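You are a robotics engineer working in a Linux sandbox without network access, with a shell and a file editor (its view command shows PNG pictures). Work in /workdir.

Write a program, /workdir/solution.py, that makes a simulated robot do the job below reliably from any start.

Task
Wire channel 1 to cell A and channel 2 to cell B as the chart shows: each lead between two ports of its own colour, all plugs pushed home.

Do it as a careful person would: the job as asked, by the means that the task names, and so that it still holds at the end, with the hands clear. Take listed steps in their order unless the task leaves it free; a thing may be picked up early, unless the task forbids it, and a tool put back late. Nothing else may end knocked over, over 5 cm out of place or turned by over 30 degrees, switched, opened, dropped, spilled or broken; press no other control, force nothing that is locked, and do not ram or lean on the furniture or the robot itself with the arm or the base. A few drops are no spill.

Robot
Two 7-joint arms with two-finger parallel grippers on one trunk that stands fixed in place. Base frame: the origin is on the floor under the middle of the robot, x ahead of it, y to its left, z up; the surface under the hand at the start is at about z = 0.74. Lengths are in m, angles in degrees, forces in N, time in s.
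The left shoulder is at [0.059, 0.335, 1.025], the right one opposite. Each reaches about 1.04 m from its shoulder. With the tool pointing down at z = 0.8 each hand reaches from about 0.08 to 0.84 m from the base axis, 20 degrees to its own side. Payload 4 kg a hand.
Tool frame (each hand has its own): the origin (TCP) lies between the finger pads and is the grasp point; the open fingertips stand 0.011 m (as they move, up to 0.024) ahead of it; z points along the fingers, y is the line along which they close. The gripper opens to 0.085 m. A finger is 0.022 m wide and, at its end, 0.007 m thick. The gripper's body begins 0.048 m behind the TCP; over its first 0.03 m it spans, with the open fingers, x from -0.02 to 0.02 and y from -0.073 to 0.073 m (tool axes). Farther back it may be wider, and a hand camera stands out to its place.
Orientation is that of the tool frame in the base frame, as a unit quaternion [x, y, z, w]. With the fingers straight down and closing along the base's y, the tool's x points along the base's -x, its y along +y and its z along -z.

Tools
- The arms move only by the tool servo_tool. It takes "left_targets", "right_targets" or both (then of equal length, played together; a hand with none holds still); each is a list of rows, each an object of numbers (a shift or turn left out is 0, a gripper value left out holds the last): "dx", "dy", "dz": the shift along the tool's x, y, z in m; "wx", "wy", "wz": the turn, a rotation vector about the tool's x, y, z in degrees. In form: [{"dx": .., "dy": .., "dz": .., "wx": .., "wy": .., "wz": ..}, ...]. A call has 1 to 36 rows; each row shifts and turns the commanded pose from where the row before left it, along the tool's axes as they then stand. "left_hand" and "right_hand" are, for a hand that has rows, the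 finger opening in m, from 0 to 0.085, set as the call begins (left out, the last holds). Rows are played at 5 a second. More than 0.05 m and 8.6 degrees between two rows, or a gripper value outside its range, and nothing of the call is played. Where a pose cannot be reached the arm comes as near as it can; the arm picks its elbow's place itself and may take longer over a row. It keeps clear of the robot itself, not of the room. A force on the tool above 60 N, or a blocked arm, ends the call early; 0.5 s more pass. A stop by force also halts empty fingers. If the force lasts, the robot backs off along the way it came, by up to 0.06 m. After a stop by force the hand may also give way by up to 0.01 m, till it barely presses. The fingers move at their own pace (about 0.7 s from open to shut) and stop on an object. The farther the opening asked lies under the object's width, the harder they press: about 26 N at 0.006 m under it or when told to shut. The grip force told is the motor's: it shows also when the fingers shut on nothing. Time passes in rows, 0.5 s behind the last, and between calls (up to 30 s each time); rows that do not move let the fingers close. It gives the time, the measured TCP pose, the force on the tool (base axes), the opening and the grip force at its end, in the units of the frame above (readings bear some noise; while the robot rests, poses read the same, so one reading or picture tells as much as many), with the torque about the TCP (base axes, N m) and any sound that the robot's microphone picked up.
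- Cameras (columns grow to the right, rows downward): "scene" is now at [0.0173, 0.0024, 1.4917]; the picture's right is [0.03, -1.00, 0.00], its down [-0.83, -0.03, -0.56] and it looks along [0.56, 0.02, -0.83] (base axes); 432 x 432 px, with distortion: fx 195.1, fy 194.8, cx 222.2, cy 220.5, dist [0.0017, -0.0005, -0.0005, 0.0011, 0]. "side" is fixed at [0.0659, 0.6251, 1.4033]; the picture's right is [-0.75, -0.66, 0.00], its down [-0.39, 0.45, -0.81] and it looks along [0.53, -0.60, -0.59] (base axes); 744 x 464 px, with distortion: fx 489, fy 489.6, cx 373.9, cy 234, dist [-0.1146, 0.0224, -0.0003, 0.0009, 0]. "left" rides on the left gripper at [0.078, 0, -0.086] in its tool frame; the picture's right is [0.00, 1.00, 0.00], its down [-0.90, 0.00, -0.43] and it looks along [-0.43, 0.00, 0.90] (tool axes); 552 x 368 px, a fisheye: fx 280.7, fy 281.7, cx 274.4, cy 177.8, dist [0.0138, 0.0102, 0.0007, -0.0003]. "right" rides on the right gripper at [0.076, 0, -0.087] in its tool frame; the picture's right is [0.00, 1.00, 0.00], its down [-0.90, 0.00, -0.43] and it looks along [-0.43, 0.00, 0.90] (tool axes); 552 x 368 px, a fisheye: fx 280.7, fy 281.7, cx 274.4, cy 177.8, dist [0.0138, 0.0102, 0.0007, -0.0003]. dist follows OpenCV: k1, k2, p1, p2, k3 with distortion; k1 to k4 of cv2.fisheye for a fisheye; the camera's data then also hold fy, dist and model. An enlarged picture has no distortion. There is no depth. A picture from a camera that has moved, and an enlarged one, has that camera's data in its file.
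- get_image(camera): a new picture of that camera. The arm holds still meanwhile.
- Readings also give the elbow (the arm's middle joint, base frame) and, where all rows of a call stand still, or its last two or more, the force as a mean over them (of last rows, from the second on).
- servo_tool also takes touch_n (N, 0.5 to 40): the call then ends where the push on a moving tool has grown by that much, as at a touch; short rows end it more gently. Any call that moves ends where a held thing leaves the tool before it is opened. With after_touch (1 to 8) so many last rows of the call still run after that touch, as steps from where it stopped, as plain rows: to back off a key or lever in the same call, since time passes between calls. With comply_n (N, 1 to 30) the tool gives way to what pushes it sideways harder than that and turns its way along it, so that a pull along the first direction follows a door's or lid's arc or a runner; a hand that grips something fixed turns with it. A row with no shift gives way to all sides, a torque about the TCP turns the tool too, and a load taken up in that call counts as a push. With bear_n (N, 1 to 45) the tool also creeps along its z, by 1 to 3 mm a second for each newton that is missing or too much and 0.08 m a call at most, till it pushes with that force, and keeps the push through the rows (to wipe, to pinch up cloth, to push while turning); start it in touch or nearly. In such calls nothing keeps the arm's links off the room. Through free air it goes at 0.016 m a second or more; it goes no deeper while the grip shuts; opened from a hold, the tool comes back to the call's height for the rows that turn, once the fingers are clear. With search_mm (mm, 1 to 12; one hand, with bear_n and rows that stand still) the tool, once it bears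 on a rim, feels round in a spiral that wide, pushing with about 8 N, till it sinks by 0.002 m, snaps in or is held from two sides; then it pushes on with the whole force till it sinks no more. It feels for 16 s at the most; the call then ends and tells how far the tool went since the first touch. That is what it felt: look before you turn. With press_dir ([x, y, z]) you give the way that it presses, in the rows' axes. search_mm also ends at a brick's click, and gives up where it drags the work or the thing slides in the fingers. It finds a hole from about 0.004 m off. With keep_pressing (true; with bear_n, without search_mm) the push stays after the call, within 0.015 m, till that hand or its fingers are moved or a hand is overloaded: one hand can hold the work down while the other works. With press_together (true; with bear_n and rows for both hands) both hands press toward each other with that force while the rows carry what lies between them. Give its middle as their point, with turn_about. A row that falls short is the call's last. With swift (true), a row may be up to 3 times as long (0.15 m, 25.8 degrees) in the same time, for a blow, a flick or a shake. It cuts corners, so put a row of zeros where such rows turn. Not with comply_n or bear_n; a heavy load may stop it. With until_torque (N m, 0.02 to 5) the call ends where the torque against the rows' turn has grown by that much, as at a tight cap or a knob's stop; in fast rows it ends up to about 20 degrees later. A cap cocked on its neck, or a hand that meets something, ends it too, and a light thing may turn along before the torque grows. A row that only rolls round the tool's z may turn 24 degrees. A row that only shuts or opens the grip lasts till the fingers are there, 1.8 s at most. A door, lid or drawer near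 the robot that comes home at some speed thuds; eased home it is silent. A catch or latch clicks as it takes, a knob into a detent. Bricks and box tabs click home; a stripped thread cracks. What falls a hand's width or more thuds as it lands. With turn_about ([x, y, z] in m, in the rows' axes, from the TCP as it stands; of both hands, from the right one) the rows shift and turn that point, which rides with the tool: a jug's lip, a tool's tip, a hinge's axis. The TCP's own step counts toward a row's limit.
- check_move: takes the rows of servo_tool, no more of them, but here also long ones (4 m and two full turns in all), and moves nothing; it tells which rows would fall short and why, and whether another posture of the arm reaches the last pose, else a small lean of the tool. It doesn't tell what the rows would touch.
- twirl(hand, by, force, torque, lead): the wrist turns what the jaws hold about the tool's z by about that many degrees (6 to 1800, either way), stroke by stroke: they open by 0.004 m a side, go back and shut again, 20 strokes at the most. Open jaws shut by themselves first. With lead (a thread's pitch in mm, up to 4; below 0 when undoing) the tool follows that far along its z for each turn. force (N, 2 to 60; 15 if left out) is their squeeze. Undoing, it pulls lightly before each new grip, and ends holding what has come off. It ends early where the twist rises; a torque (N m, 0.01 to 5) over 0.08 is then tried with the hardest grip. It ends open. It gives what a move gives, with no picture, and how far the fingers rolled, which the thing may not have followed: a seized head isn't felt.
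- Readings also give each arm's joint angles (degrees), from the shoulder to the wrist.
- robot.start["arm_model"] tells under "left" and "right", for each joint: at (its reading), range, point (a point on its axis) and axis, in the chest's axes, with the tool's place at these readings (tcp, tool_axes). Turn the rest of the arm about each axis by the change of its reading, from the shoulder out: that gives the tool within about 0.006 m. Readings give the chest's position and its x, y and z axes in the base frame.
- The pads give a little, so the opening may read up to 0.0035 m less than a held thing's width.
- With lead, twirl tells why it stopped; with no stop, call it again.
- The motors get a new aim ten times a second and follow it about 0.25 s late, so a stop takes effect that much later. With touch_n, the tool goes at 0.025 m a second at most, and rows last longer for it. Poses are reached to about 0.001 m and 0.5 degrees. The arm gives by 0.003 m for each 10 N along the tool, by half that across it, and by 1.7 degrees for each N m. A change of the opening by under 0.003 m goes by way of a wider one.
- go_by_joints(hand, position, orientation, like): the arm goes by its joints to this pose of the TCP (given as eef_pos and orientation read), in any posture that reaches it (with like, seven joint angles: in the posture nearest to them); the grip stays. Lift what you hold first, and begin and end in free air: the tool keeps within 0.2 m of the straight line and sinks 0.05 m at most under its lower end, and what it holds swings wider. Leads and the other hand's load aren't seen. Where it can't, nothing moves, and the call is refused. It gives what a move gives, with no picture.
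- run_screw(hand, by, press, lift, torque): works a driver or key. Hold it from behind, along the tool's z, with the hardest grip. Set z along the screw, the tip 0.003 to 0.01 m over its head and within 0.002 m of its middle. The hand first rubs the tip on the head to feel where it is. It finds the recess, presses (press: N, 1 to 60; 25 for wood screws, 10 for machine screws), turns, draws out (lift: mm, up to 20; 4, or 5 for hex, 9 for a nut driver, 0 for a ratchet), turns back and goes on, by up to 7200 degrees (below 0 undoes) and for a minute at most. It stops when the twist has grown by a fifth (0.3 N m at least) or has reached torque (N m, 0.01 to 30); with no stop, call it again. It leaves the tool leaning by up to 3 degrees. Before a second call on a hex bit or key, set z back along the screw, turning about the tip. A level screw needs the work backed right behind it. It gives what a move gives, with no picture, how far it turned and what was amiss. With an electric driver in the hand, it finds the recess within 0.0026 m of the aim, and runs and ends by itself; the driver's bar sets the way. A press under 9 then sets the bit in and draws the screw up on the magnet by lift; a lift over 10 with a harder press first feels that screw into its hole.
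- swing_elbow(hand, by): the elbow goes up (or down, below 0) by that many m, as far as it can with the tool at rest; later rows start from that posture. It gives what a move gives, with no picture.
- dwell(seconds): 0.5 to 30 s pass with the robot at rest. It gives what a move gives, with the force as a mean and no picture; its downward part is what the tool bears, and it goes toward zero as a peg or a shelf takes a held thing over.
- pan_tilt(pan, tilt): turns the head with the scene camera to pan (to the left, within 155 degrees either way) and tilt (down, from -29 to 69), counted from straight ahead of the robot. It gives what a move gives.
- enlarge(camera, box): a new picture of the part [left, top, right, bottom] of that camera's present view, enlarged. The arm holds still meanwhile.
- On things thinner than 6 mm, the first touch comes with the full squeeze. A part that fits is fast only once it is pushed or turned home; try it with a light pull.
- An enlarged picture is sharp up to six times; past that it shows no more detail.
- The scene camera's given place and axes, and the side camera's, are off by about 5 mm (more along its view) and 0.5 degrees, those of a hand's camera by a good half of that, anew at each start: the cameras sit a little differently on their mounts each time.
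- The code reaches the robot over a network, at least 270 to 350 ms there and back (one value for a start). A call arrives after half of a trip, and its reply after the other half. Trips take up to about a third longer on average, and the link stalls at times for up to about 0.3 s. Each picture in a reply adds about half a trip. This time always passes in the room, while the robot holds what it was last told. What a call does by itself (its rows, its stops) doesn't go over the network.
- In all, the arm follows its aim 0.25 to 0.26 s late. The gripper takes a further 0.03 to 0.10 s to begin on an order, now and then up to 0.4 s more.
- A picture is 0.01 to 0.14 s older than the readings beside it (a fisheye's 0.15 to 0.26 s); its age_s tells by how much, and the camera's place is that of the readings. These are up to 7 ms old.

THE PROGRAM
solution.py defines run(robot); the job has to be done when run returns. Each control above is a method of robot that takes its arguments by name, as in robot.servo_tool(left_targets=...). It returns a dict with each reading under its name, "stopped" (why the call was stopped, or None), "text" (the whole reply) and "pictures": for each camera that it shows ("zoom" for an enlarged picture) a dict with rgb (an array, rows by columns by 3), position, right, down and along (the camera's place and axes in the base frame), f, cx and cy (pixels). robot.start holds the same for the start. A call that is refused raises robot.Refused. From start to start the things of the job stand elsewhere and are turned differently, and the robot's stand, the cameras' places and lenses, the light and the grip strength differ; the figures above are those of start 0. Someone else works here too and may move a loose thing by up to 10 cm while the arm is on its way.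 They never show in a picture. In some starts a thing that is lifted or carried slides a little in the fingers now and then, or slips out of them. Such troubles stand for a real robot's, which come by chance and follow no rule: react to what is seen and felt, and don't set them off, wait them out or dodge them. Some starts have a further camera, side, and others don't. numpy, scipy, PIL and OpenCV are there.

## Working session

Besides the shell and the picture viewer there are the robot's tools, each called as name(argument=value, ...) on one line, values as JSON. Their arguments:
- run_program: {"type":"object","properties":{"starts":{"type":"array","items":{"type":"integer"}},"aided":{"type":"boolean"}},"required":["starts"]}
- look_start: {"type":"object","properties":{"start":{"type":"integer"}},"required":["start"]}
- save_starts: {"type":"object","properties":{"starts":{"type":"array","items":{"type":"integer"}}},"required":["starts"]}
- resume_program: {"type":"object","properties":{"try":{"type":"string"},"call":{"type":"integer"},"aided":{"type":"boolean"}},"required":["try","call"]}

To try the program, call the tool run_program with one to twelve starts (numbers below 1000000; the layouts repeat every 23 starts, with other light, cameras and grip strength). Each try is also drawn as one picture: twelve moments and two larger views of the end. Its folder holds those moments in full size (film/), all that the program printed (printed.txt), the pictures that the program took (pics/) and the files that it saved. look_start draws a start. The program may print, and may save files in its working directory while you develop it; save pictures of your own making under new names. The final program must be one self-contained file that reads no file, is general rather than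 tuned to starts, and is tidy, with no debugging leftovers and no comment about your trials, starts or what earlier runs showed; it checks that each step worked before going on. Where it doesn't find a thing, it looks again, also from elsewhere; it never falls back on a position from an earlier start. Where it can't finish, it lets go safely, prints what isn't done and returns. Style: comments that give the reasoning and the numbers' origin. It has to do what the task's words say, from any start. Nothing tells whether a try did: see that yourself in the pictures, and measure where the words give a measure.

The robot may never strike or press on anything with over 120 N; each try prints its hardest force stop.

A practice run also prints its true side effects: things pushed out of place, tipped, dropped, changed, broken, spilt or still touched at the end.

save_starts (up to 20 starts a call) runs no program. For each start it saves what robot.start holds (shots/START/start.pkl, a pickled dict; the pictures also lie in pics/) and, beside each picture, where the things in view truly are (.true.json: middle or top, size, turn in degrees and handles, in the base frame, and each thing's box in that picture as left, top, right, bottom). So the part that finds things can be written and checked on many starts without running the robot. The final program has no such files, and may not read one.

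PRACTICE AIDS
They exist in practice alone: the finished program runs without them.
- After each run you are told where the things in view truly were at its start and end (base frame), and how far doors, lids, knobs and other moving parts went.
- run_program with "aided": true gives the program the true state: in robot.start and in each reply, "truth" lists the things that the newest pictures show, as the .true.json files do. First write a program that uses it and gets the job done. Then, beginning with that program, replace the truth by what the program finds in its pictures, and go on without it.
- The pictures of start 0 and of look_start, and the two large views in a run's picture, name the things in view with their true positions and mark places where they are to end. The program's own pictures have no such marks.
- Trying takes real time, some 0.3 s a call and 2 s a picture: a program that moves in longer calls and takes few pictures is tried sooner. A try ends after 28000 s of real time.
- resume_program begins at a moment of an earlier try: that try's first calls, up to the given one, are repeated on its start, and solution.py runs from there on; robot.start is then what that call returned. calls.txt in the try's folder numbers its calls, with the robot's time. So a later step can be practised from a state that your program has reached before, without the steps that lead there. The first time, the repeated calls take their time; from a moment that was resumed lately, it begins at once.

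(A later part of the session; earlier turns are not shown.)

```bash
cd /workdir/dev && cat p3_scene.py
```

```text
# --------------------------------------------------------------------------------------- plugs

@dataclass(eq=False)
class Plug:
    """`place` is the middle of the body; the axes' x runs along the pin; `cable` starts at the sleeve."""
    colour: str
    place: np.ndarray
    axes: np.ndarray
    misfit: float = 0.0
    port: Port = None
    cable: np.ndarray = None
    partner: "Plug" = None

    @property
    def yaw(self):
        return yaw_of(self.axes[:, 0])

    @property
    def pitch(self):
        """Above 0 with the pin pointing down."""
        return float(-np.degrees(np.arcsin(self.axes[2, 0])))

    def along(self, distance):
        return self.place + np.multiply.outer(distance, self.axes[:, 0])

    def gap(self, port):
        """How far the body's front is from a port's face."""
        return (port.place - self.along(BODY_LENGTH / 2)) @ port.inward

    def overlaps(self, other):
        """Whether the bodies' middle lines come closer than two thirds of a body's width."""
        line = np.linspace(-0.012, 0.012, 7)
        return np.linalg.norm(self.along(line)[:, None] - other.along(line), axis=2).min() < 0.008

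    def join(self, other, cable):
        self.partner, self.cable, other.partner, other.cable = other, cable, self, cable[::-1]


def plug_axes(yaw, pitch=0.0):
    return rot("z", yaw) @ rot("y", pitch)


def plug_at(port, gap=0.0):
    return Plug(port.colour, port.place - (BODY_LENGTH / 2 + gap) * port.inward, plug_axes(yaw_of(port.inward)))


# The parts of a plug, each the convex hull of some balls: (centres, radii).
EDGE_RADIUS = 0.0018
BODY = (np.array(list(itertools.product((-1, 1), repeat=3)))
        * (np.array([BODY_LENGTH, PLUG_WIDTH, PLUG_WIDTH]) / 2 - EDGE_RADIUS), np.full(8, EDGE_RADIUS))
SLEEVE = (np.array([[-BODY_LENGTH / 2, 0, 0], [0.001 - TAIL_BEHIND, 0, 0]]), np.array([0.0036, 0.0024]))
STUB = (np.array([[-TAIL_BEHIND, 0, 0], [-TAIL_BEHIND - 0.012, 0, 0]]), np.full(2, CABLE_RADIUS))
PIN = (np.array([[BODY_LENGTH / 2, 0, 0], [TIP_AHEAD - 0.002, 0, 0]]), np.full(2, 0.002))
PLASTIC = (BODY, SLEEVE, STUB)
COMPASS = np.array([heading(angle)[:2] for angle in range(0, 360, 30)])
# A port's ring and the plug's mirror image in the glossy face, as a part of the plug that is home.
RING = (np.array([[BODY_LENGTH / 2 + depth, *(RING_RADIUS * way)] for depth in (0, 0.04) for way in COMPASS]),
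        np.zeros(2 * len(COMPASS)))
# A cable is kept as points this far apart; each plug stands for its half of them.
CABLE_STEP = 0.005
HALF_CABLE = int(CABLE_LENGTH / 2 / CABLE_STEP) + 2
# Misfits: a plug in plain view stays under the first, a thing that is no plug is over the second.
CLEAN, DOUBTFUL = 0.15, 0.5


def outside(view, pixels, plug, parts):
    """How far pixels (columns of x, y, 1) lie outside the outline of some parts; below 0 inside it."""
    gaps = []
    for centres, radii in parts:
        centres = plug.place + centres @ plug.axes.T
        spots = view.project(centres)
        corners = spots[cv2.convexHull(np.float32(spots), returnPoints=False).ravel()]
        edges = unit(corners[np.arange(len(corners)) - 1] - corners + 1e-9)[:, ::-1] * [1, -1]
        normals = np.concatenate([edges, -edges, COMPASS])
        reach = (normals @ spots.T + radii * view.scale(centres)).max(axis=1)
        gaps.append((np.float32(np.column_stack([normals, -reach])) @ pixels).max(axis=0))
    return np.min(gaps, axis=0)


class Outline:
    """The pixels round a plug in one view, for comparing with the outline that a pose gives."""

    MARGIN = 0.005

    def __init__(self, view, plug, known=()):
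        """`known` lists other things of the plug's colour, as (plug, parts)."""
        self.view = view
        scale = view.scale(plug.place)
        spots = view.project(plug.along(np.array([-TAIL_BEHIND, TIP_AHEAD])))
        # About 0.8 mm between samples is as fine as the fit needs, whatever the picture's scale.
        self.stride = max(1, int(round(0.0008 * scale)))
        reach = (self.MARGIN + PLUG_WIDTH) * scale
        low = np.maximum(spots.min(axis=0) - reach, 0).astype(int)
        high = np.minimum(spots.max(axis=0) + reach, view.value.shape[::-1]).astype(int)
        pixels = np.mgrid[low[0]:high[0]:self.stride, low[1]:high[1]:self.stride, 1:2].reshape(3, -1)
        pixels = pixels[:, outside(view, pixels, plug, (BODY, SLEEVE, PIN)) < self.MARGIN * scale]
        self.pixels, at = np.ascontiguousarray(pixels, np.float32), (pixels[1], pixels[0])
        self.own = view.cover[plug.colour][at]
        self.others = sum(view.cover[colour][at] for colour in COLOURS if colour != plug.colour)
        self.bench = np.clip((view.value[at] - 0.6) / 0.2, 0, 1) * (1 - self.own - self.others)
        self.known = np.minimum(sum(self.inside(*thing) for thing in known), self.own)
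        self.body_area = BODY_LENGTH * PLUG_WIDTH * (scale / self.stride) ** 2
        # Next to a yellow plug its brass pin may or may not pass for plastic.
        self.pin_doubt = float(plug.colour == "yellow")

    def inside(self, plug, parts):
        return np.clip(0.5 - outside(self.view, self.pixels, plug, parts) / (2.0 * self.stride), 0, 1)

    def misses(self, plug):
        plastic = self.inside(plug, PLASTIC)
        pin = np.minimum(self.inside(plug, [PIN]), 1 - plastic)
        expected = np.maximum(plastic + pin * self.own * self.pin_doubt, self.known)
        # Another colour may be a cable lying across the plug, so it says nothing either way.
        return np.concatenate([(expected - self.own) * (1 - self.others), pin * self.bench])


def fit_plug(views, guess, shifts, turns=(0, 0, 0), known=()):
    """Moves `guess` until its outline matches the views.

    `shifts` are the vectors along which it may plausibly move, `turns` the degrees by which it may
    turn about its own x, y, z. The result's misfit is the mismatched area as a share of the body's.
    """
    outlines = [Outline(view, guess, known) for view in views]
    ways = np.array([[*shift, 0, 0, 0] for shift in shifts] + [[0, 0, 0, *turn] for turn in np.diag(turns) if turn.any()])

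    def posed(x):
        change = x @ ways
        turn = Rotation.from_rotvec(change[3:], degrees=True).as_matrix()
        return Plug(guess.colour, guess.place + change[:3], guess.axes @ turn)

    def misses(x):
        plug = posed(x)
        return np.concatenate([outline.misses(plug) for outline in outlines] + [x])

    def slopes(x):
        here = misses(x)
        return np.column_stack([(misses(x + step) - here) / 0.02 for step in 0.02 * np.eye(len(x))])

    fit = least_squares(misses, np.zeros(len(ways)), slopes, max_nfev=10, ftol=0.02)
    plug = posed(fit.x)
    plug.misfit = float(np.sum(fit.fun[:-len(ways)] ** 2) / sum(outline.body_area for outline in outlines))
    return plug


def best_fit(fits):
    """The first clean one of some fits, else the best."""
    tried = []
    for fit in fits:
        if fit.misfit < CLEAN:
            return fit
        tried.append(fit)
    return min(tried, key=lambda fit: fit.misfit)


def plug_pattern(yaw, grain):
    """A plug seen from above on a map whose rows run back and whose columns run to the right.

    Its product with a colour's map is 1 on a clean plug and under 0.4 on cables.
    """
    reach = int(0.045 / grain)
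    back, right = np.mgrid[-reach:reach + 1, -reach:reach + 1] * grain
    cos, sin = heading(yaw)[:2]
    along, across = -back * cos - right * sin, np.abs(back * sin - right * cos)
    lengthwise = np.abs(along) < BODY_LENGTH / 2
    zones = ((0.9, lengthwise & (across < PLUG_WIDTH / 2)),
             (0.1, (along < -BODY_LENGTH / 2) & (along > -0.042) & (across < CABLE_RADIUS)),
             (-0.3, lengthwise & (np.abs(across - 0.009) < 0.002)),
             (-0.2, (np.abs(np.abs(along) - 0.021) < 0.004) & (np.abs(across - 0.006) < 0.002)))
    return np.float32(sum(weight * zone / zone.sum() for weight, zone in zones))


# --------------------------------------------------------------------------------------- scene

class Scene:
    """What lies in front of the boxes: coloured voxels, the plugs, and the cables that join them."""

    GRAIN = 0.00125
    DEPTH, HALF_WIDTH = 0.38, 0.45
    # The layers start under the bench, so that the middle of a lying cable's smear is its height.
    LAYERS = np.arange(TABLE_Z - 0.009, TABLE_Z + 0.075, 0.003)
    # A way along a cable that costs this much has crossed 10 cm of bare bench.
    LOST = 30

    def __init__(self, row, views, ports, joined):
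        """`joined` tells for the ports of leads that were seen finished where their other end is."""
        self.row, self.views = row, views
        self.carve()
        self.plugs = [plug for port in ports if (plug := self.plug_in(port))]
        seated = {plug.port: plug for plug in self.plugs}
        self.joined = {seated[port]: seated[other] for port, other in joined.items() if port in seated and other in seated}
        for colour in COLOURS:
            self.find_loose(colour)
            self.pair(colour)
        self.strays = np.concatenate([self.unexplained(colour) for colour in COLOURS])

    def cell(self, points):
        """(row, column) on the maps."""
        return np.stack([self.row.before(points), self.HALF_WIDTH - self.row.left(points)], -1) / self.GRAIN

    def point(self, line, column, z):
        return self.row.at(line * self.GRAIN, self.HALF_WIDTH - column * self.GRAIN, z)

    def read(self, image, points):
        cells = np.clip(np.rint(self.cell(points)).astype(int), 0, np.array(image.shape) - 1)
        return image[cells[..., 0], cells[..., 1]]

    def blank(self, image, points, radius):
        """Clears a line through some points from a map."""
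        corners = np.int32(np.rint(self.cell(points))[:, ::-1])
        cv2.polylines(image, [corners], False, 0, int(2 * radius / self.GRAIN))

    def blank_plug(self, image, plug, radius):
        self.blank(image, plug.along(np.array([-0.018, 0.018])), radius)

    def coloured(self, colour):
        return [plug for plug in self.plugs if plug.colour == colour]

    def seated(self):
        return [plug for plug in self.plugs if plug.port]

    def carve(self):
        """Keeps the voxels that two views see in one colour and no view sees as bare."""
        size = (int(2 * self.HALF_WIDTH / self.GRAIN), int(self.DEPTH / self.GRAIN))
        right, back = self.GRAIN * heading(self.row.yaw - 90), -self.GRAIN * heading(self.row.yaw)
        evidence = []
        for view in self.views:
            covers = [view.cover[colour] for colour in COLOURS]
            bare = np.clip(1 - sum(covers), 0, 1)
            # From 4.5 degrees under the camera's axis on, dark things may be its own fingers.
            fingers = np.s_[int(view.centre[1] + 0.08 * view.focal):]
            bare[fingers] *= view.value[fingers] > 0.6
            # With 20 votes a view, the sum over twelve views still fits in a byte.
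            evidence.append(np.uint8(np.dstack(covers + [bare]) * 20))
        support = []
        for z in self.LAYERS:
            votes = np.array(cv2.split(sum(view.rectify(image, self.point(0, 0, z), right, back, size)
                                           for view, image in zip(self.views, evidence))))
            most = votes[:3].max(axis=0)
            support.append(most * ((votes[:3] == most) & (most > 30) & (votes[3] < 5 + most // 4)))
        # Above and below a real thing there are ghosts, which fewer views agree on.
        most = np.max(support, axis=0)
        voxels = support > np.uint8(0.8 * most)
        # The rings on the faces are not things on the bench.
        voxels[:, :, :int(0.004 / self.GRAIN)] = False
        counts = voxels.sum(axis=0, dtype=np.uint8)
        heights = sum(z * layer for z, layer in zip(np.float32(self.LAYERS), voxels)) / np.maximum(counts, 1)
        # A patch that holds a 36 mm square is a label or the like, and no lead.
        square = np.ones((int(0.036 / self.GRAIN),) * 2, np.uint8)
        for count in counts:
            count[cv2.dilate(cv2.erode(count, square), square, iterations=2) > 0] = 0
        self.maps = dict(zip(COLOURS, np.float32(counts > 0)))
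        self.agreement = dict(zip(COLOURS, np.minimum(most / np.float32(60), 1)))
        self.heights = dict(zip(COLOURS, np.maximum(heights, TABLE_Z + CABLE_RADIUS)))

    def views_of(self, place):
        """The three views that look most nearly straight down on a place."""
        views = [view for view in self.views if view.shows(place, 20)]
        return sorted(views, key=lambda view: np.linalg.norm((view.origin - place)[:2]))[:3]

    def plug_in(self, port):
        """The plug whose pin is in a port, or None."""
        home = plug_at(port)
        body = home.along(np.linspace(-0.024, 0.004, 15))
        if np.mean(self.read(self.heights[port.colour], body) > PORT_Z - 0.018) < 0.4:
            return None
        views = self.views_of(home.place)
        plug = best_fit(fit_plug(views, plug_at(port, gap), 0.004 * np.eye(3), known=[(home, [RING])]) for gap in (0.0, 0.01))
        off = plug.axes.T @ (plug.place - home.place)
        if plug.misfit > DOUBTFUL or np.abs(off[1:]).max() > 0.005 or plug.gap(port) > PIN_LENGTH - 0.003:
            return None
        plug.port = port
        return plug

    def find_loose(self, colour):
        own = self.maps[colour].copy()
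        seated = self.coloured(colour)
        for plug in seated:
            self.blank_plug(own, plug, 0.008)
        # A cable of another colour may cover part of a plug: count it as half.
        image = np.maximum(own, 0.5 * np.max([self.maps[other] for other in COLOURS if other != colour], axis=0))
        yaws = np.arange(0, 360, 10)
        patterns = np.array([plug_pattern(yaw, self.GRAIN) for yaw in yaws])
        cells = np.argwhere(cv2.blur(own, (7, 7)) > 0.62)
        windows = np.lib.stride_tricks.sliding_window_view(np.pad(image, patterns.shape[1] // 2), patterns.shape[1:])
        scores = np.concatenate([np.tensordot(windows[part[:, 0], part[:, 1]], patterns, axes=([1, 2], [1, 2]))
                                 for part in np.array_split(cells, 1 + len(cells) // 1000)])
        wanted = max(4 - len(seated), 0)
        found = []
        for _ in range(wanted + 5):
            if not scores.size or scores.max() < 0.45 or sum(plug.misfit < CLEAN for plug in found) == wanted:
                break
            index, turn = np.unravel_index(scores.argmax(), scores.shape)
            line, column = cells[index]
            z = np.median(self.heights[colour][max(line - 2, 0):line + 3, max(column - 2, 0):column + 3])
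            guess = Plug(colour, self.point(line, column, max(z, LYING_Z)), plug_axes(self.row.yaw + yaws[turn]))
            plug = self.fit_any_way(guess, seated + found)
            # Two plugs cannot share their space: such fits are rivals for one plug, and the better stays.
            rivals = [other for other in found if plug.overlaps(other)]
            rest = [other for other in found if other not in rivals]
            if rivals:
                plug = self.fit_any_way(guess, seated + rest)
            if (plug.misfit < min([2 * DOUBTFUL] + [rival.misfit for rival in rivals])
                    and not any(map(plug.overlaps, seated + rest))):
                found = rest + [plug]
            untried = np.ones(own.shape, np.float32)
            self.blank_plug(untried, plug, 0.007)
            self.blank_plug(untried, guess, 0.004)
            scores[untried[cells[:, 0], cells[:, 1]] == 0] = 0
        # Plugs that lie side by side spoil each other's fit until both are known.
        for index, plug in enumerate(found):
            if plug.misfit > CLEAN and any(np.linalg.norm(plug.place - other.place) < 0.03 for other in found[index + 1:]):
                found[index] = self.fit_any_way(plug, seated + found[:index] + found[index + 1:])
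        found = sorted((plug for plug in found if plug.misfit < DOUBTFUL), key=lambda plug: plug.misfit)
        self.plugs += found[:wanted]

    def fit_any_way(self, guess, others):
        """The map hardly tells a plug's front from its back, or its pitch; the views do."""
        views = self.views_of(guess.place)
        if len(views) < 2:
            return Plug(guess.colour, guess.place, guess.axes, misfit=np.inf)
        known = [(other, PLASTIC) for other in others if np.linalg.norm(other.place - guess.place) < 0.06]

        def fit_both_ways(pitch):
            fits = [fit_plug(views, Plug(guess.colour, guess.place, plug_axes(guess.yaw + turn, pitch)),
                             np.diag([0.005, 0.005, 0.008]), (15, 10, 10), known) for turn in (0, 180)]
            return min(fits, key=lambda fit: fit.misfit)

        # Only a plug that is off the bench can be steep.
        plug = best_fit(map(fit_both_ways, (0, 35, -35) if guess.place[2] > LYING_Z + 0.005 else (0,)))
        # The bench tells the height of a plug that lies flat better than the pictures do.
        if plug.place[2] < LYING_Z + 0.001 and abs(plug.pitch) < 4:
            plug.place[2], plug.axes = LYING_Z, plug_axes(plug.yaw)
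        return plug

    def pair(self, colour):
        """Joins the plugs of one colour two and two, by the cables that run between them."""
        plugs = self.coloured(colour)
        own = self.maps[colour].copy()
        for plug in plugs:
            self.blank_plug(own, plug, 0.006)
        gap = cv2.distanceTransform(np.uint8(own == 0), cv2.DIST_L2, 3) * self.GRAIN
        covered = np.max(list(self.maps.values()), axis=0) > 0
        # Cost of a step: none on the cable's middle, a little where something else may hide it.
        cost = 0.2 * (1 - cv2.blur(own * self.agreement[colour], (3, 3))) + np.minimum(gap / 0.003, 1.5)
        cost = np.minimum(cost, np.where(covered, 0.5, 9))
        # Near the robot a loop may leave the pictures or hang over the bench's edge.
        unseen = np.s_[int(BENCH_DEPTH / self.GRAIN):]
        cost[unseen] = np.minimum(cost[unseen], 0.4)
        routes = {}
        for plug in plugs:
            # Two leads hooked through each other look like a crossing, so a finished one keeps its ends.
            others = [self.joined[plug]] if plug in self.joined else [
                other for other in plugs if other is not plug and other not in self.joined]
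            routes.update({(plug, other): route for other, route in self.follow(plug, others, cost).items()})
        best = (0.0, ())
        for order in itertools.permutations(plugs):
            pairs = [pair for pair in zip(order[::2], order[1::2]) if routes.get(pair, (np.inf,))[0] < self.LOST]
            best = max(best, (sum(self.LOST - routes[pair][0] for pair in pairs), pairs), key=lambda choice: choice[0])
        for first, second in best[1]:
            first.join(second, self.raised(colour, routes[first, second][1]))

        rest = sorted((plug for plug in plugs if not plug.partner),
                      key=lambda plug: (plug in self.joined, self.row.left(plug.place)))
        for plug in rest:
            route_cost, route = routes[plug, None]
            plug.cable = self.raised(colour, route)
            # A plug that is hidden still lies at the end of its cable.
            if (len(self.coloured(colour)) < 4 and plug not in self.joined and route_cost < self.LOST
                    and 0 < self.row.before(route[-1]) < BENCH_DEPTH):
                axes = plug_axes(yaw_of(route[-1] - route[-4]))
                self.plugs.append(Plug(colour, route[-1] + TAIL_BEHIND * axes[:, 0], axes, misfit=np.inf))
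                plug.join(self.plugs[-1], plug.cable)
        # Where a cable could not be followed all the way, neighbours belong together.
        if len(plugs) == 4:
            for first, second in zip(rest[::2], rest[1::2]):
                first.partner, second.partner = second, first

    def raised(self, colour, cable):
        """Gives the points of a cable their heights."""
        seen = self.read(self.maps[colour], cable) > 0
        if seen.any():
            # Where cables cross, ghost voxels give single wrong heights.
            heights = median_filter(self.read(self.heights[colour], cable[seen]), 7, mode="nearest")
            cable[:, 2] = np.interp(np.arange(len(cable)), np.flatnonzero(seen), heights)
        return cable

    def follow(self, plug, others, cost):
        """Beam search along the cable. Gives (cost, points on the way) for each plug that it
        reaches, and under None for the best way of a cable's length, wherever that ends."""
        step = CABLE_STEP
        turns = np.radians([0, -5, 5, -11, 11, -20, 20, -32, 32, -50, 50])
        paths = plug.along(np.array([[-TAIL_BEHIND]]))
        angles, costs = np.radians([plug.yaw + 180]), np.zeros(1)
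        routes = {}
        for count in range(1, int(1.12 * CABLE_LENGTH / step)):
            parents = np.repeat(np.arange(len(paths)), len(turns))
            angles = np.add.outer(angles, turns).ravel()
            ways = np.column_stack([np.cos(angles), np.sin(angles), 0 * angles])
            ends = paths[parents, -1] + step * ways
            # Cables bend gently, so at a crossing the straight way on is the cheap one.
            costs = np.add.outer(costs, 2.5 * turns ** 2).ravel() + self.read(cost, ends)
            order = np.argsort(costs)
            states = np.column_stack([ends[order, :2] / 0.002, angles[order] / 0.12]).round() @ [1e8, 1e4, 1]
            keep = order[np.sort(np.unique(states, return_index=True)[1])[:300]]
            paths = np.concatenate([paths[parents[keep]], ends[keep, None]], axis=1)
            angles, costs, ways = angles[keep], costs[keep], ways[keep]
            if count == int(0.96 * CABLE_LENGTH / step):
                routes[None] = (costs[0], paths[0].copy())
            for other in others * (count * step > 0.7 * CABLE_LENGTH):
                miss = np.linalg.norm((paths[:, -1] - other.along(-TAIL_BEHIND))[:, :2], axis=1)
                # Seen from above a cable that rises to a port is up to a tenth shorter.
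                total = costs + (max(abs(count * step / CABLE_LENGTH - 0.98) - 0.05, 0) / 0.03) ** 2
                total = np.where((miss < step) & (ways @ heading(other.yaw) > 0.6), total, np.inf)
                if total.min() < routes.get(other, (np.inf,))[0]:
                    routes[other] = (total.min(), paths[total.argmin()].copy())
        return routes

    def unexplained(self, colour):
        """Points of coloured patches that belong to no known plug or cable."""
        own = self.maps[colour].copy()
        own[:int(0.012 / self.GRAIN)] = 0
        for plug in self.coloured(colour):
            self.blank_plug(own, plug, 0.015)
            self.blank(own, plug.cable[:HALF_CABLE], 0.007)
        _, labels, stats, _ = cv2.connectedComponentsWithStats(np.uint8(own))
        # Ghost voxels make specks of up to 30 cells.
        cells = np.argwhere((own > 0) & (stats[labels, cv2.CC_STAT_AREA] > 30))
        cells = cells[(cells % 2 == 0).all(axis=1)]
        return np.array([self.point(*cell, self.heights[colour][tuple(cell)]) for cell in cells]).reshape(-1, 3)


def survey_views(rig, row, shift):
    """Three views with each hand, set in a triangle so that cables of any direction get a height.

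    `shift` moves the cameras back and to the left, for a second look from elsewhere.
    """
    stands = [(0.22, 0.11), (0.12, 0.0), (0.22, -0.11)]
    if sum(row.left(rig.pose(hand)[0]) for hand in HANDS) < 0:
        stands.reverse()
    views = []
    for before, left in np.add(stands, shift):
        z = TABLE_Z + 0.36
        # The ports come just above the fingertips, which leaves the rest of the picture to the bench.
        tilt = max(np.degrees(np.arctan2(before, z - PORT_Z)) - CAMERA_LEAN - 3, -3)
        axes = rot("z", row.yaw) @ rot("x", -100 * left) @ tool_axes(0, tilt)
        rig.move({hand: [camera_pose(row.at(before, 0.18 * SIDE[hand] + left, z), axes)] for hand in HANDS},
                 grip=WIDE_OPEN, rest=2)
        views += [rig.look(hand, WIDE_BOX) for hand in HANDS]
    return views


def survey(rig, row, ports, joined, shift):
    """The scene; if plugs are missing from it, with more views from other places."""
    views = survey_views(rig, row, (0, 0))
    scene = Scene(row, views, ports, joined)
    if sum(plug.misfit < DOUBTFUL for plug in scene.plugs) < len(ports):
        scene = Scene(row, views + survey_views(rig, row, shift), ports, joined)
    return scene
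```

```bash
cd /workdir/dev && cat p4_grasp.py
```

```text
# -------------------------------------------------------------------------------------- grasps

# The hand's outline, by distance behind the fingertips: half its width along the tool's x, and
# how far it stands out beyond the finger opening along y.
HULL_DEPTHS = (0.0, 0.010, 0.020, 0.036, 0.040, 0.070, 0.098, 0.102, 0.20)
HULL_X = (0.011, 0.011, 0.011, 0.011, 0.020, 0.020, 0.020, 0.040, 0.045)
HULL_Y = (0.007, 0.007, 0.013, 0.018, 0.022, 0.042, 0.055, 0.055, 0.055)
# Leant by 18 degrees the hand clears the boxes' top edge by 1 cm with the plug pushed home. The
# other tilts serve near the robot, where the elbow is at its limit, and under seated plugs.
TILTS = (18, 10, 28)
# The fingers' middle along the plug: 3 mm behind the body's middle keeps them 7 mm off the face.
GRIP_AT = -0.003
WORK_OPEN = 0.026


def hand_outline(opening):
    """Points on the edges of the hand and its camera, from the fingertips, in the tool's axes."""
    depths = np.arange(0, 0.2, 0.008)
    half_x, half_y = np.interp(depths, HULL_DEPTHS, HULL_X), np.interp(depths, HULL_DEPTHS, HULL_Y) + opening / 2
    edges = [np.column_stack([x * half_x, y * half_y, -depths]) for x in (-1, 1) for y in (-1, 1)]
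    camera = CAMERA_IN_TOOL - FINGER_AHEAD * UP + 0.025 * np.array(list(itertools.product((-1, 1), repeat=3)))
    return np.concatenate(edges + [camera])


HAND_OUTLINE = hand_outline(WORK_OPEN)


def room_from_boxes(row, tips, axes):
    """Clearance between the hand and the boxes; the cells' caps stand 12 mm behind the faces."""
    points = tips + HAND_OUTLINE @ axes.T
    before = row.before(points)
    return np.minimum(np.maximum(before, points[:, 2] - BOX_TOP_Z),
                      np.maximum(before + 0.012, points[:, 2] - CELL_TOP_Z)).min()


def room_from(balls, tips, axes, opening, whole=False):
    """Clearance between balls (rows of x, y, z, radius) and a hand that has come along its z.

    Unless `whole`, only the fingertips' way counts: the fingers' slanted backs brush cables aside.
    """
    x, y, z = ((balls[:, :3] - tips) @ axes).T
    half_x, beyond = (np.interp(-z * whole, HULL_DEPTHS, sizes) for sizes in (HULL_X, HULL_Y))
    # The descent is by touch, so under the fingertips 2 mm less room will do.
    gaps = np.max([np.abs(x) - half_x, np.abs(y) - opening / 2 - beyond, z + 0.002], axis=0) - balls[:, 3]
    return gaps.min(initial=1.0)


def balls_of(plug):
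    along = np.arange(-TAIL_BEHIND, TIP_AHEAD, 0.004)
    radii = np.where(np.abs(along) < BODY_LENGTH / 2 - 0.002, PLUG_WIDTH / 2, np.where(along > 0, 0.002, 0.0035))
    return np.column_stack([plug.along(along), radii])


def cable_balls(points, radius=CABLE_RADIUS):
    return np.column_stack([points, np.full(len(points), radius)])


def shortage(room):
    """One unit of cost for each millimetre under the 3 that the survey may be off, three under 0."""
    return (max(0.003 - room, 0) + 2 * max(-room, 0)) / 0.001


class Surroundings:
    """The things near a plug, as balls: soft ones, and seated plugs, which do not yield.

    The leads in `finished` are taken as they will lie once they are plugged in, and the plug
    `gone` as taken away.
    """

    def __init__(self, scene, plug, finished=(), gone=None):
        def near(parts):
            balls = np.concatenate([np.zeros((0, 4))] + parts)
            return balls[np.linalg.norm(balls[:, :3] - plug.place, axis=1) < 0.17]

        absent = [plug, gone] + [end for lead in finished for end in lead.plugs]
        others = [other for other in scene.plugs if other not in absent]
        # The first 10 cm of the plug's own cable pass between the fingers.
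        cables = [plug.cable[20:HALF_CABLE], scene.strays] + [other.cable[:HALF_CABLE] for other in others]
        self.row, self.finished = scene.row, finished
        self.soft = near([cable_balls(points) for points in cables] + [lead.arch for lead in finished]
                         + [balls_of(other) for other in others if not other.port])
        # A plug that is yet to be seated gets 6 mm more room, as loose ones may shift meanwhile.
        self.hard = near([balls_of(other) for other in others if other.port]
                         + [balls_of(plug_at(port)) + [0, 0, 0, 0.006] for lead in finished for port in lead.ports])

    def hard_room(self, tips, axes, opening):
        return min(room_from(self.hard, tips, axes, opening, whole=True), room_from_boxes(self.row, tips, axes) - 0.002)

    def low_room(self, tips, axes, opening):
        """Cables more than 18 mm above the fingertips can be pushed aside and do not count here."""
        return room_from(self.soft[self.soft[:, 2] < tips[2] + 0.018], tips, axes, opening)

    def hindrance(self, plug):
        """About what it would cost to grasp a plug that lay so."""
        hand = plug.along(GRIP_AT) - 0.002 * UP, plug_axes(plug.yaw) @ tool_axes(0, TILTS[0]), WORK_OPEN
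        return (min(2 * shortage(self.hard_room(*hand)), 18) + min(shortage(self.low_room(*hand)), 12)
                + min(shortage(room_from(self.soft, *hand)), 3))


@dataclass
class Grasp:
    """A way to take hold of `plug`. The fingertips come down on `path[0]` and then follow the path.

    A grasp on the cable has a `stalk`, the length of cable between the fingers and the plug.
    """
    plug: Plug
    axes: np.ndarray
    opening: float
    path: list
    cost: float
    stalk: float = 0.0

    def pose(self, tips, raised=0.0):
        return tips - (FINGER_AHEAD + raised) * self.axes[:, 2], self.axes


# A cable that got between the fingers would be dragged along. So where one hangs in the way, the
# fingers come down this far to the side and push it off as they move in.
ASIDES = (0.0, -0.012, 0.012, -0.02, 0.02, -0.028, 0.028, -0.037, 0.037)


def best_way_in(grasps, around, tried):
    """Of some grasps, the one with the cheapest way in. `tried` lists where the fingers have been."""
    best = None
    for cost, grasp, aside in sorted(((grasp.cost + (2 + abs(aside) / 0.02) * (aside != 0), grasp, aside)
                                      for grasp in grasps for aside in ASIDES), key=lambda way: way[0]):
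        if best and cost >= best.cost:
            break
        path, hand = grasp.path, (grasp.axes, grasp.opening)
        if aside:
            # Going sideways, the fingertips pass 2.5 mm over the plug.
            over = path[0] + (PLUG_WIDTH + 0.0015) * UP
            path = [over + aside * grasp.axes[:, 1], over, path[0]]
            cost += shortage(around.low_room(path[-1], *hand))
        cost += shortage(room_from(around.soft, path[0], *hand))
        cost += sum(3 * (np.linalg.norm(path[0] - place) < 0.007) + 2 * (np.linalg.norm(path[-1] - place) < 0.018)
                    for place in tried)
        if not best or cost < best.cost:
            cost += 2 * max(shortage(around.hard_room(tips, *hand)) for tips in path)
        if not best or cost < best.cost:
            best = replace(grasp, path=path, cost=cost)
    return best


def tips_round(middle, thickness, axes):
    """The fingertips' lowest corner goes to 1 mm above a thing's underside, and above the bench."""
    corner = FINGER_WIDTH / 2 * abs(axes[2, 0])
    return np.append(middle[:2], max(middle[2] - thickness / 2, TABLE_Z) + 0.001 + corner)


def body_grasp(plug, around, tried, tilt, turn=0):
    """The best grasp on the body at a tilt. With a `turn` of 180 the hand faces the plug's tail."""
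    axes = plug_axes(plug.yaw, plug.pitch) @ tool_axes(turn, tilt)
    # Raised by 3 mm, the fingers stay above cables that lie beside the plug.
    grasps = [Grasp(plug, axes, opening, [tips_round(plug.along(along), PLUG_WIDTH, axes) + raised * UP],
                    abs(along - GRIP_AT) / 0.006 + raised / 0.002 + (WORK_OPEN - opening) / 0.006 + abs(tilt - TILTS[0]) / 16)
              for along in (GRIP_AT, 0.0, -0.008, -0.013) for raised in (0.0, 0.003) for opening in (WORK_OPEN, 0.020, 0.017)]
    return best_way_in(grasps, around, tried)


def cable_grasp(plug, around, tried, tilt):
    """The best grasp on the cable behind a plug. Once it is pulled, the plug trails straight ahead."""
    grasps = []
    for index in range(1, 17):
        stalk = index * CABLE_STEP
        # Where it is hidden a cable may seem high, but it cannot rise steeply from its plug.
        point = np.minimum(plug.cable[index], [np.inf, np.inf, plug.along(-TAIL_BEHIND)[2] + 0.2 * stalk])
        level = plug_axes(yaw_of(plug.cable[index - 1] - plug.cable[index + 1]))
        trailing = Plug(plug.colour, point + (TAIL_BEHIND + stalk) * level[:, 0] + 0.003 * UP, level)
        axes = level @ tool_axes(0, tilt)
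        # A cable's height is seen to about 3 mm, so the fingers reach that much lower.
        grasps += [Grasp(trailing, axes, opening, [tips_round(point, 0.012, axes) - 0.001 * UP],
                         2 + stalk / 0.015 + (0.018 - opening) / 0.004, stalk) for opening in (0.018, 0.011)]
    return best_way_in(grasps, around, tried)


def best_spot(grasp, around, partner, port):
    """Where to lay a grasped plug so that it is easier to take later, as (cost, spot)."""
    plug, row = grasp.plug, around.row
    now = wrap(plug.yaw - row.yaw)
    side = np.sign(row.left(plug.place) - row.left(partner.place)) if partner and not partner.port else 0
    spots = []
    for before, aside, yaw in itertools.product(np.arange(0.075, 0.23, 0.015), np.arange(-0.07, 0.071, 0.01), (-25, 0, 25)):
        turn = np.clip(yaw - now, -90, 90)
        spot = Plug(plug.colour, row.at(before, row.left(plug.place) + aside, LYING_Z), plug_axes(plug.yaw + turn))
        way = (spot.place - plug.place) * [1, 1, 0]
        # A shorter move would change nothing, and a long stalk cannot push.
        if np.linalg.norm(way) > 0.02 and grasp.stalk * (way @ plug.axes[:, 0]) < 0.0005:
            # A loose partner follows along; brought too near it or past it, the lead would twist.
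            crowding = max(0.03 - side * (row.left(spot.place) - row.left(partner.place)), 0) / 0.004 if side else 0
            detour = abs(row.left(spot.place) - row.left(port.place)) - abs(row.left(plug.place) - row.left(port.place))
            spots.append((np.linalg.norm(way) / 0.022 + detour / 0.05 + abs(turn) / 90 + abs(now + turn) / 25 + crowding, spot))
    best = (np.inf, None)
    for cost, spot in sorted(spots, key=lambda option: option[0]):
        if cost >= best[0]:
            break
        turned = spot.axes @ plug.axes.T
        tips, hand = spot.place + turned @ (grasp.path[-1] - plug.place), (turned @ grasp.axes, PLUG_WIDTH)
        cost += around.hindrance(spot) + shortage(around.hard_room(tips, *hand))
        cost += max([0] + [lead.hooking_cost(spot, port) for lead in around.finished])
        cost += sum(min(shortage(room_from(around.soft, place, *hand)), 1.5) for place in (tips, (tips + grasp.path[-1]) / 2))
        best = min(best, (cost, spot), key=lambda option: option[0])
    return best


def way_back(grasp, around):
    """How far a plug has to be drawn back, before it is lifted, from under what is above its pin."""
    plug, back = grasp.plug, 0.0
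    place = plug.place + grasp.path[0] - grasp.path[-1]
    for balls, most in ((around.soft, 0.03), (around.hard, 0.06)):
        x, y, z = ((balls[:, :3] - place) @ plug_axes(plug.yaw)).T
        above = (np.abs(y) < 0.012) & (z > 0.002) & (x > -0.01)
        back = max(back, min(TIP_AHEAD + 0.007 - x[above].min(initial=1.0), most))
    return back
```

```bash
cd /workdir/dev && cat p5_hand.py
```

```text
# ------------------------------------------------------------------------------------ handling

class Setback(Exception):
    """One try at a plug did not work; the bench has to be surveyed again."""


@dataclass
class Task:
    """Take a plug, then push it into `port` or lay it on `spot`. A seated plug is only pushed."""
    cost: float
    grasp: Grasp
    port: Port = None
    spot: Plug = None
    back: float = 0.0


# From this far up the fingertips are above the seated plugs and their cables.
HOVER = 0.07
CARRY_Z = PORT_Z + 0.035
# Gaps between pin and face: one at which the ring does not show behind the plug, one to aim from.
LOOK_GAP, AIM_GAP = 0.022, 0.005
# A port holds its plug with about 8 N, so a move ends at less if it snags a cable.
SNAG_FORCE, PUSH_FORCE = 5, 20


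def tool_pose(held, plug):
    """The tool pose that brings a held plug (given in the tool frame) to the pose of `plug`."""
    axes = plug.axes @ held.axes.T
    return plug.place - axes @ held.place, axes


def in_tool(plug, pose):
    place, axes = pose
    return Plug(plug.colour, axes.T @ (plug.place - place), axes.T @ plug.axes)


def squared(held):
    """The closed fingers centre a plug between them and turn it flat to their pads."""
    pin, across = unit(held.axes[:, 0] * [1, 0, 1]), np.sign(held.axes[1, 1]) * np.array([0, 1, 0])
    return Plug(held.colour, held.place * [1, 0, 1], np.column_stack([pin, across, np.cross(pin, across)]))


def trouble_in_grip(view, plug):
    """What a close picture of a held plug shows to be wrong, if anything."""
    outline = Outline(view, plug)
    front_half = np.maximum(BODY[0], [0, -1, -1]), BODY[1]
    body, front, pin, sleeve = (outline.inside(plug, [part]) for part in (BODY, front_half, PIN, SLEEVE))

    def share(pixels, zone):
        return pixels @ zone / max(zone.sum(), 1)

    if share(outline.own, body) < 0.25:
        return "the fingers hold something else than the plug"
    # A cable that only passes before the fingers hides no more than the plug's rear.
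    if share(outline.others, front * (1 - pin)) > 0.07:
        return "another cable runs between the fingers"
    # Brass cannot be told from yellow plastic, but it can from red and green.
    if plug.colour != "yellow" and share(outline.own, pin * (1 - body)) - share(outline.own, sleeve * (1 - body)) > 0.5:
        return "the plug lies the other way round"
    return None


class Hand:
    """One hand at work, and the pose in its tool frame of the plug that it holds."""

    def __init__(self, rig, name, row):
        self.rig, self.name, self.row = rig, name, row
        self.other = HANDS[name == "left"]
        self.held = None
        self.pitch_bias = 0.0
        self.way_out = []
        self.snagged = False
        self.times_caught = 0

    def pose(self):
        return self.rig.pose(self.name)

    def move(self, *waypoints, **options):
        return self.rig.move({self.name: list(waypoints)}, **options)

    def move_gently(self, *waypoints, force=SNAG_FORCE):
        done = self.move(*waypoints, step=0.01, touch_n=force)
        # A sideways pull on the stopped hand comes from a taut cable.
        self.snagged |= not done and np.linalg.norm(self.rig.force(self.name)[:2]) > 2
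        print("  stop", self.rig.force(self.name), self.rig.reading["stopped"][:90]) if not done else None  #DEBUG
        return done

    def hold(self, plug):
        self.held = squared(in_tool(plug, self.pose()))

    def plug(self):
        place, axes = self.pose()
        return Plug(self.held.colour, place + axes @ self.held.place, axes @ self.held.axes)

    def pose_for(self, place, axes):
        return tool_pose(self.held, Plug(self.held.colour, place, axes))

    def pose_before(self, port, gap):
        return tool_pose(self.held, plug_at(port, PIN_LENGTH + gap))

    def check_grip(self, trouble, least=0.009, most=0.0138):
        """The pads give a little, so the 12 mm body may read up to 3 mm less."""
        if not least < self.rig.opening(self.name) < most:
            self.held = None
            raise Setback(trouble)

    def can_reach(self, task):
        grasp = task.grasp
        held = in_tool(grasp.plug, grasp.pose(grasp.path[-1]))
        goals = [task.spot] if task.spot else [plug_at(task.port, gap) for gap in (PIN_LENGTH + LOOK_GAP, -0.005)]
        waypoints = [grasp.pose(grasp.path[0], HOVER), grasp.pose(grasp.path[0]), grasp.pose(grasp.path[-1])]
        waypoints += [tool_pose(held, goal) for goal in goals]
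        paths = {self.name: waypoints, self.other: [self.row.rest_pose(self.other)] * len(waypoints)}
        rows = {hand + "_targets": rows_along(self.rig.pose(hand), path, [2] * len(path)) for hand, path in paths.items()}
        try:
            return "fall short" not in self.rig.robot.check_move(**rows)["text"]
        except self.rig.robot.Refused:
            return False

    def perform(self, task):
        """Gives whether a plug was heard to snap home."""
        self.snagged = False
        self.take(task.grasp)
        if task.spot:
            self.shift(task.grasp.plug, task.spot)
            return False
        if task.grasp.plug.port:
            return self.push(task.port)
        self.check_held()
        self.carry(task)
        return self.insert(task.port)

    def take(self, grasp):
        rig, entry, other = self.rig, grasp.path[0], self.other
        place, axes = grasp.pose(entry, HOVER)
        # Both hands first move level, so that the one that leaves is gone before this one sinks.
        above = place + max(TABLE_Z + 0.2 - place[2], 0.03) * UP
        rig.move({self.name: [(above, axes), (place, axes)], other: [self.row.rest_pose(other)] * 2}, grip=grasp.opening)
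        self.move(grasp.pose(entry, 0.052), step=0.01)
        rig.settle(self.name, grasp.pose(entry, 0.052), 0.001)
        self.move(grasp.pose(entry), step=0.005, touch_n=4)
        if self.pose()[0][2] - grasp.pose(entry)[0][2] > 0.005:
            raise Setback("the fingers met something on the way down")
        self.way_out = [grasp.pose(tips) for tips in grasp.path[-2::-1]]
        if self.way_out:
            self.move(*[grasp.pose(tips) for tips in grasp.path[1:]], step=0.005, touch_n=SNAG_FORCE)
            if np.linalg.norm(self.pose()[0] - grasp.pose(grasp.path[-1])[0]) > 0.005:
                raise Setback("the fingers met something on the way in")
        rig.grip(self.name, 0.0)
        print("  grip", ((self.pose()[0] - grasp.pose(grasp.path[-1])[0]) * 1000).round(1), rig.opening(self.name))  #DEBUG
        if grasp.stalk:
            # The cable is 3.6 mm thick, its sleeve up to 7 mm.
            self.check_grip("the fingers did not close on the cable", 0.001, 0.009)
        elif grasp.plug.port:
            # To push or pull a seated plug, a cable beside it may be pinched along.
            self.check_grip("the fingers did not close on the plug", most=0.017)
        else:
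            self.check_grip("the fingers did not close on the plug alone")
        self.hold(Plug(grasp.plug.colour, grasp.plug.place, plug_axes(grasp.plug.yaw, grasp.plug.pitch)))

    def check_held(self):
        """The plug still lies at its height, so one picture tells how far along it the fingers are."""
        guess, view = self.plug(), self.rig.look(self.name, GRIP_BOX)
        seen = fit_plug([view], guess, [0.004 * guess.axes[:, 0], 0.002 * guess.axes[:, 1]])
        print("  ref", (guess.axes.T @ (seen.place - guess.place) * 1000).round(1), round(seen.misfit, 2))  #DEBUG
        if trouble := trouble_in_grip(view, seen):
            self.held = None
            raise Setback(trouble)
        self.hold(seen)
        self.pitch_bias = self.sight(view).pitch - self.plug().pitch

    def sight(self, view):
        """The held plug as a view shows it. Its distance from the camera cannot be seen and is kept."""
        guess = self.plug()
        across = np.cross(unit(guess.place - view.origin), guess.axes[:, 1])
        return fit_plug([view], guess, [0.005 * across, 0.002 * guess.axes[:, 1]], (0, 8, 0))

    def shift(self, plug, spot):
        self.way_out = []
        start = self.plug()
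        if plug.port:
            self.move_gently(tool_pose(self.held, plug_at(plug.port, PIN_LENGTH + 0.01)), force=PUSH_FORCE)
        # Raised by its own thickness, the plug passes over what else lies on the bench.
        elif not self.move_gently(self.pose_for(start.place + PLUG_WIDTH * UP, start.axes)):
            raise Setback("the lead is caught")
        self.move_gently(self.pose_for(spot.place + PLUG_WIDTH * UP, spot.axes))
        self.move(self.pose_for(spot.place + 0.001 * UP, spot.axes), step=0.004, touch_n=3)
        self.held = None

    def carry(self, task):
        """Leaves by the way the fingers came in, and brings the plug before its port."""
        plug, port, path = self.plug(), task.port, task.grasp.path
        places = [plug.place + tips - path[-1] for tips in path[-2::-1]]
        low = (places or [plug.place + 0.003 * UP])[-1] - task.back * heading(plug.yaw)
        # While it turns, the pin keeps 2 cm from the faces.
        high = low + max(CARRY_Z - low[2], 0.02) * UP - max(TIP_AHEAD + 0.02 - self.row.before(low), 0) * port.inward
        place, axes = self.pose_before(port, LOOK_GAP)
        self.way_out = []
        # A lead that is hooked through others has to bend them. At worst that draws a plug out again.
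        self.snagged |= self.times_caught > 0
        done = self.move_gently(*[self.pose_for(spot, plug.axes) for spot in places + [low, high]],
                                (place + (CARRY_Z - PORT_Z) * UP, axes), (place, axes),
                                force=SNAG_FORCE + 3 * min(self.times_caught, 3))
        self.times_caught = 0 if done else self.times_caught + 1
        self.check_grip("the plug slipped out on the way")
        if not done:
            raise Setback("the lead is caught")

    def push(self, port, **search):
        """Pushes the held plug toward its port. Gives whether it was heard to snap home."""
        inward = self.pose()[1].T @ port.inward
        self.rig.servo({self.name: [self.rig.STILL] * (2 if search else 6)},
                       bear_n=PUSH_FORCE, press_dir=inward.tolist(), **search)
        reading = self.rig.reading
        print("  in", ((self.plug().along(TIP_AHEAD) - port.place) * 1000).round(1), reading.get(f"the {self.name} tool went since the first touch"), reading.get("heard"), self.rig.force(self.name), reading["t"])  #DEBUG
        plug, snapped = self.plug(), "snap" in str(reading.get("heard"))
        # The pin's tip is known to about 3 mm, so at this depth it is in its hole.
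        if snapped or plug.gap(port) < PIN_LENGTH - 0.008:
            self.held = None
        return snapped

    def insert(self, port):
        for search in (4, 7):
            # The plug may have slid in the fingers. Its pitch is seen to about 5 degrees only.
            view = self.rig.look(self.name, GRIP_BOX)
            guess, seen = self.plug(), self.sight(view)
            if trouble := trouble_in_grip(view, seen):
                raise Setback(trouble)
            pitch = seen.pitch - self.pitch_bias
            print("  held", (guess.axes.T @ (seen.place - guess.place) * 1000).round(1), "pitch", round(pitch, 1), round(self.pitch_bias, 1), round(seen.misfit, 2))  #DEBUG
            self.hold(Plug(seen.colour, seen.place, plug_axes(seen.yaw, pitch if abs(pitch - guess.pitch) > 6 else guess.pitch)))
            place, axes = self.pose_before(port, -PIN_LENGTH)
            if room_from_boxes(self.row, place + FINGER_AHEAD * axes[:, 2], axes) < -0.001:
                raise Setback("held like this the plug cannot be pushed home")
            aim, held = self.pose_before(port, AIM_GAP), self.held
            self.move(aim, step=0.01)
            self.rig.settle(self.name, aim, 0.0007)
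            if self.push(port, search_mm=search):
                return True
            place, axes = self.pose()
            gap = Plug(held.colour, place + axes @ held.place, axes @ held.axes).gap(port)
            if not self.held:
                return self.push_again(port, gap)
            self.check_grip("the plug slipped out at the port")
            # The pin is on the face, which tells how far it really is from the camera.
            plug = self.plug()
            ray = plug.place - place - axes @ CAMERA_IN_TOOL
            self.hold(Plug(plug.colour, plug.place + ray * np.clip(gap - PIN_LENGTH, -0.008, 0.008) / (ray @ port.inward), plug.axes))
            self.move(self.pose_before(port, LOOK_GAP), step=0.01, rest=2)
        raise Setback("the pin did not find its hole")

    def push_again(self, port, gap):
        """A plug that went in askew jams. Let go, it lines up with the hole and can be gripped anew."""
        plug = plug_at(port, max(gap, 0))
        self.rig.grip(self.name, 0.02)
        axes = plug.axes @ tool_axes(0, TILTS[0])
        tips = tips_round(plug.along(GRIP_AT - 0.003), PLUG_WIDTH, axes)
        self.move((tips - FINGER_AHEAD * axes[:, 2], axes), step=0.005, touch_n=8)
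        self.rig.grip(self.name, 0.0)
        self.check_grip("the plug fell out of its port")
        self.hold(plug)
        return self.push(port)

    def put_down(self):
        """Lowers the plug to the bench, back from the ports so that it is not under a seated one."""
        plug = self.plug()
        high = plug.place - max(0.08 - self.row.before(plug.place), 0) * heading(self.row.yaw)
        self.move(self.pose_for(high, plug_axes(plug.yaw)), step=0.005, touch_n=10)
        place, axes = self.pose()
        self.move((place + (LYING_Z + 0.002 - self.plug().place[2]) * UP, axes), step=0.005, touch_n=3)

    def let_go(self):
        """Frees the hand and takes it up out of the cables."""
        if self.held:
            self.put_down()
        self.held = None
        self.rig.grip(self.name, self.rig.opening(self.name) + 0.009)
        if self.way_out:
            self.move_gently(*self.way_out)
        self.way_out = []
        for force in (SNAG_FORCE, SNAG_FORCE, 2 * SNAG_FORCE, 4 * SNAG_FORCE):
            place, axes = self.pose()
            clear = place + max(TABLE_Z + 0.13 - place[2], 0.02) * axes[:, 2] / min(axes[2, 2], -0.7)
            if self.move_gently((clear, axes), force=force):
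                break
            # A cable has caught in the fingers' links: sinking toward its pull slackens it.
            pull = unit(self.rig.force(self.name) * [1, 1, 0] + 1e-6)
            self.move((place + 0.02 * UP + 0.02 * pull, axes), step=0.01, touch_n=SNAG_FORCE)
        place, axes = self.pose()
        self.move((place + max(TABLE_Z + 0.2 - place[2], 0.01) * UP, axes), step=0.025, rest=0)
```

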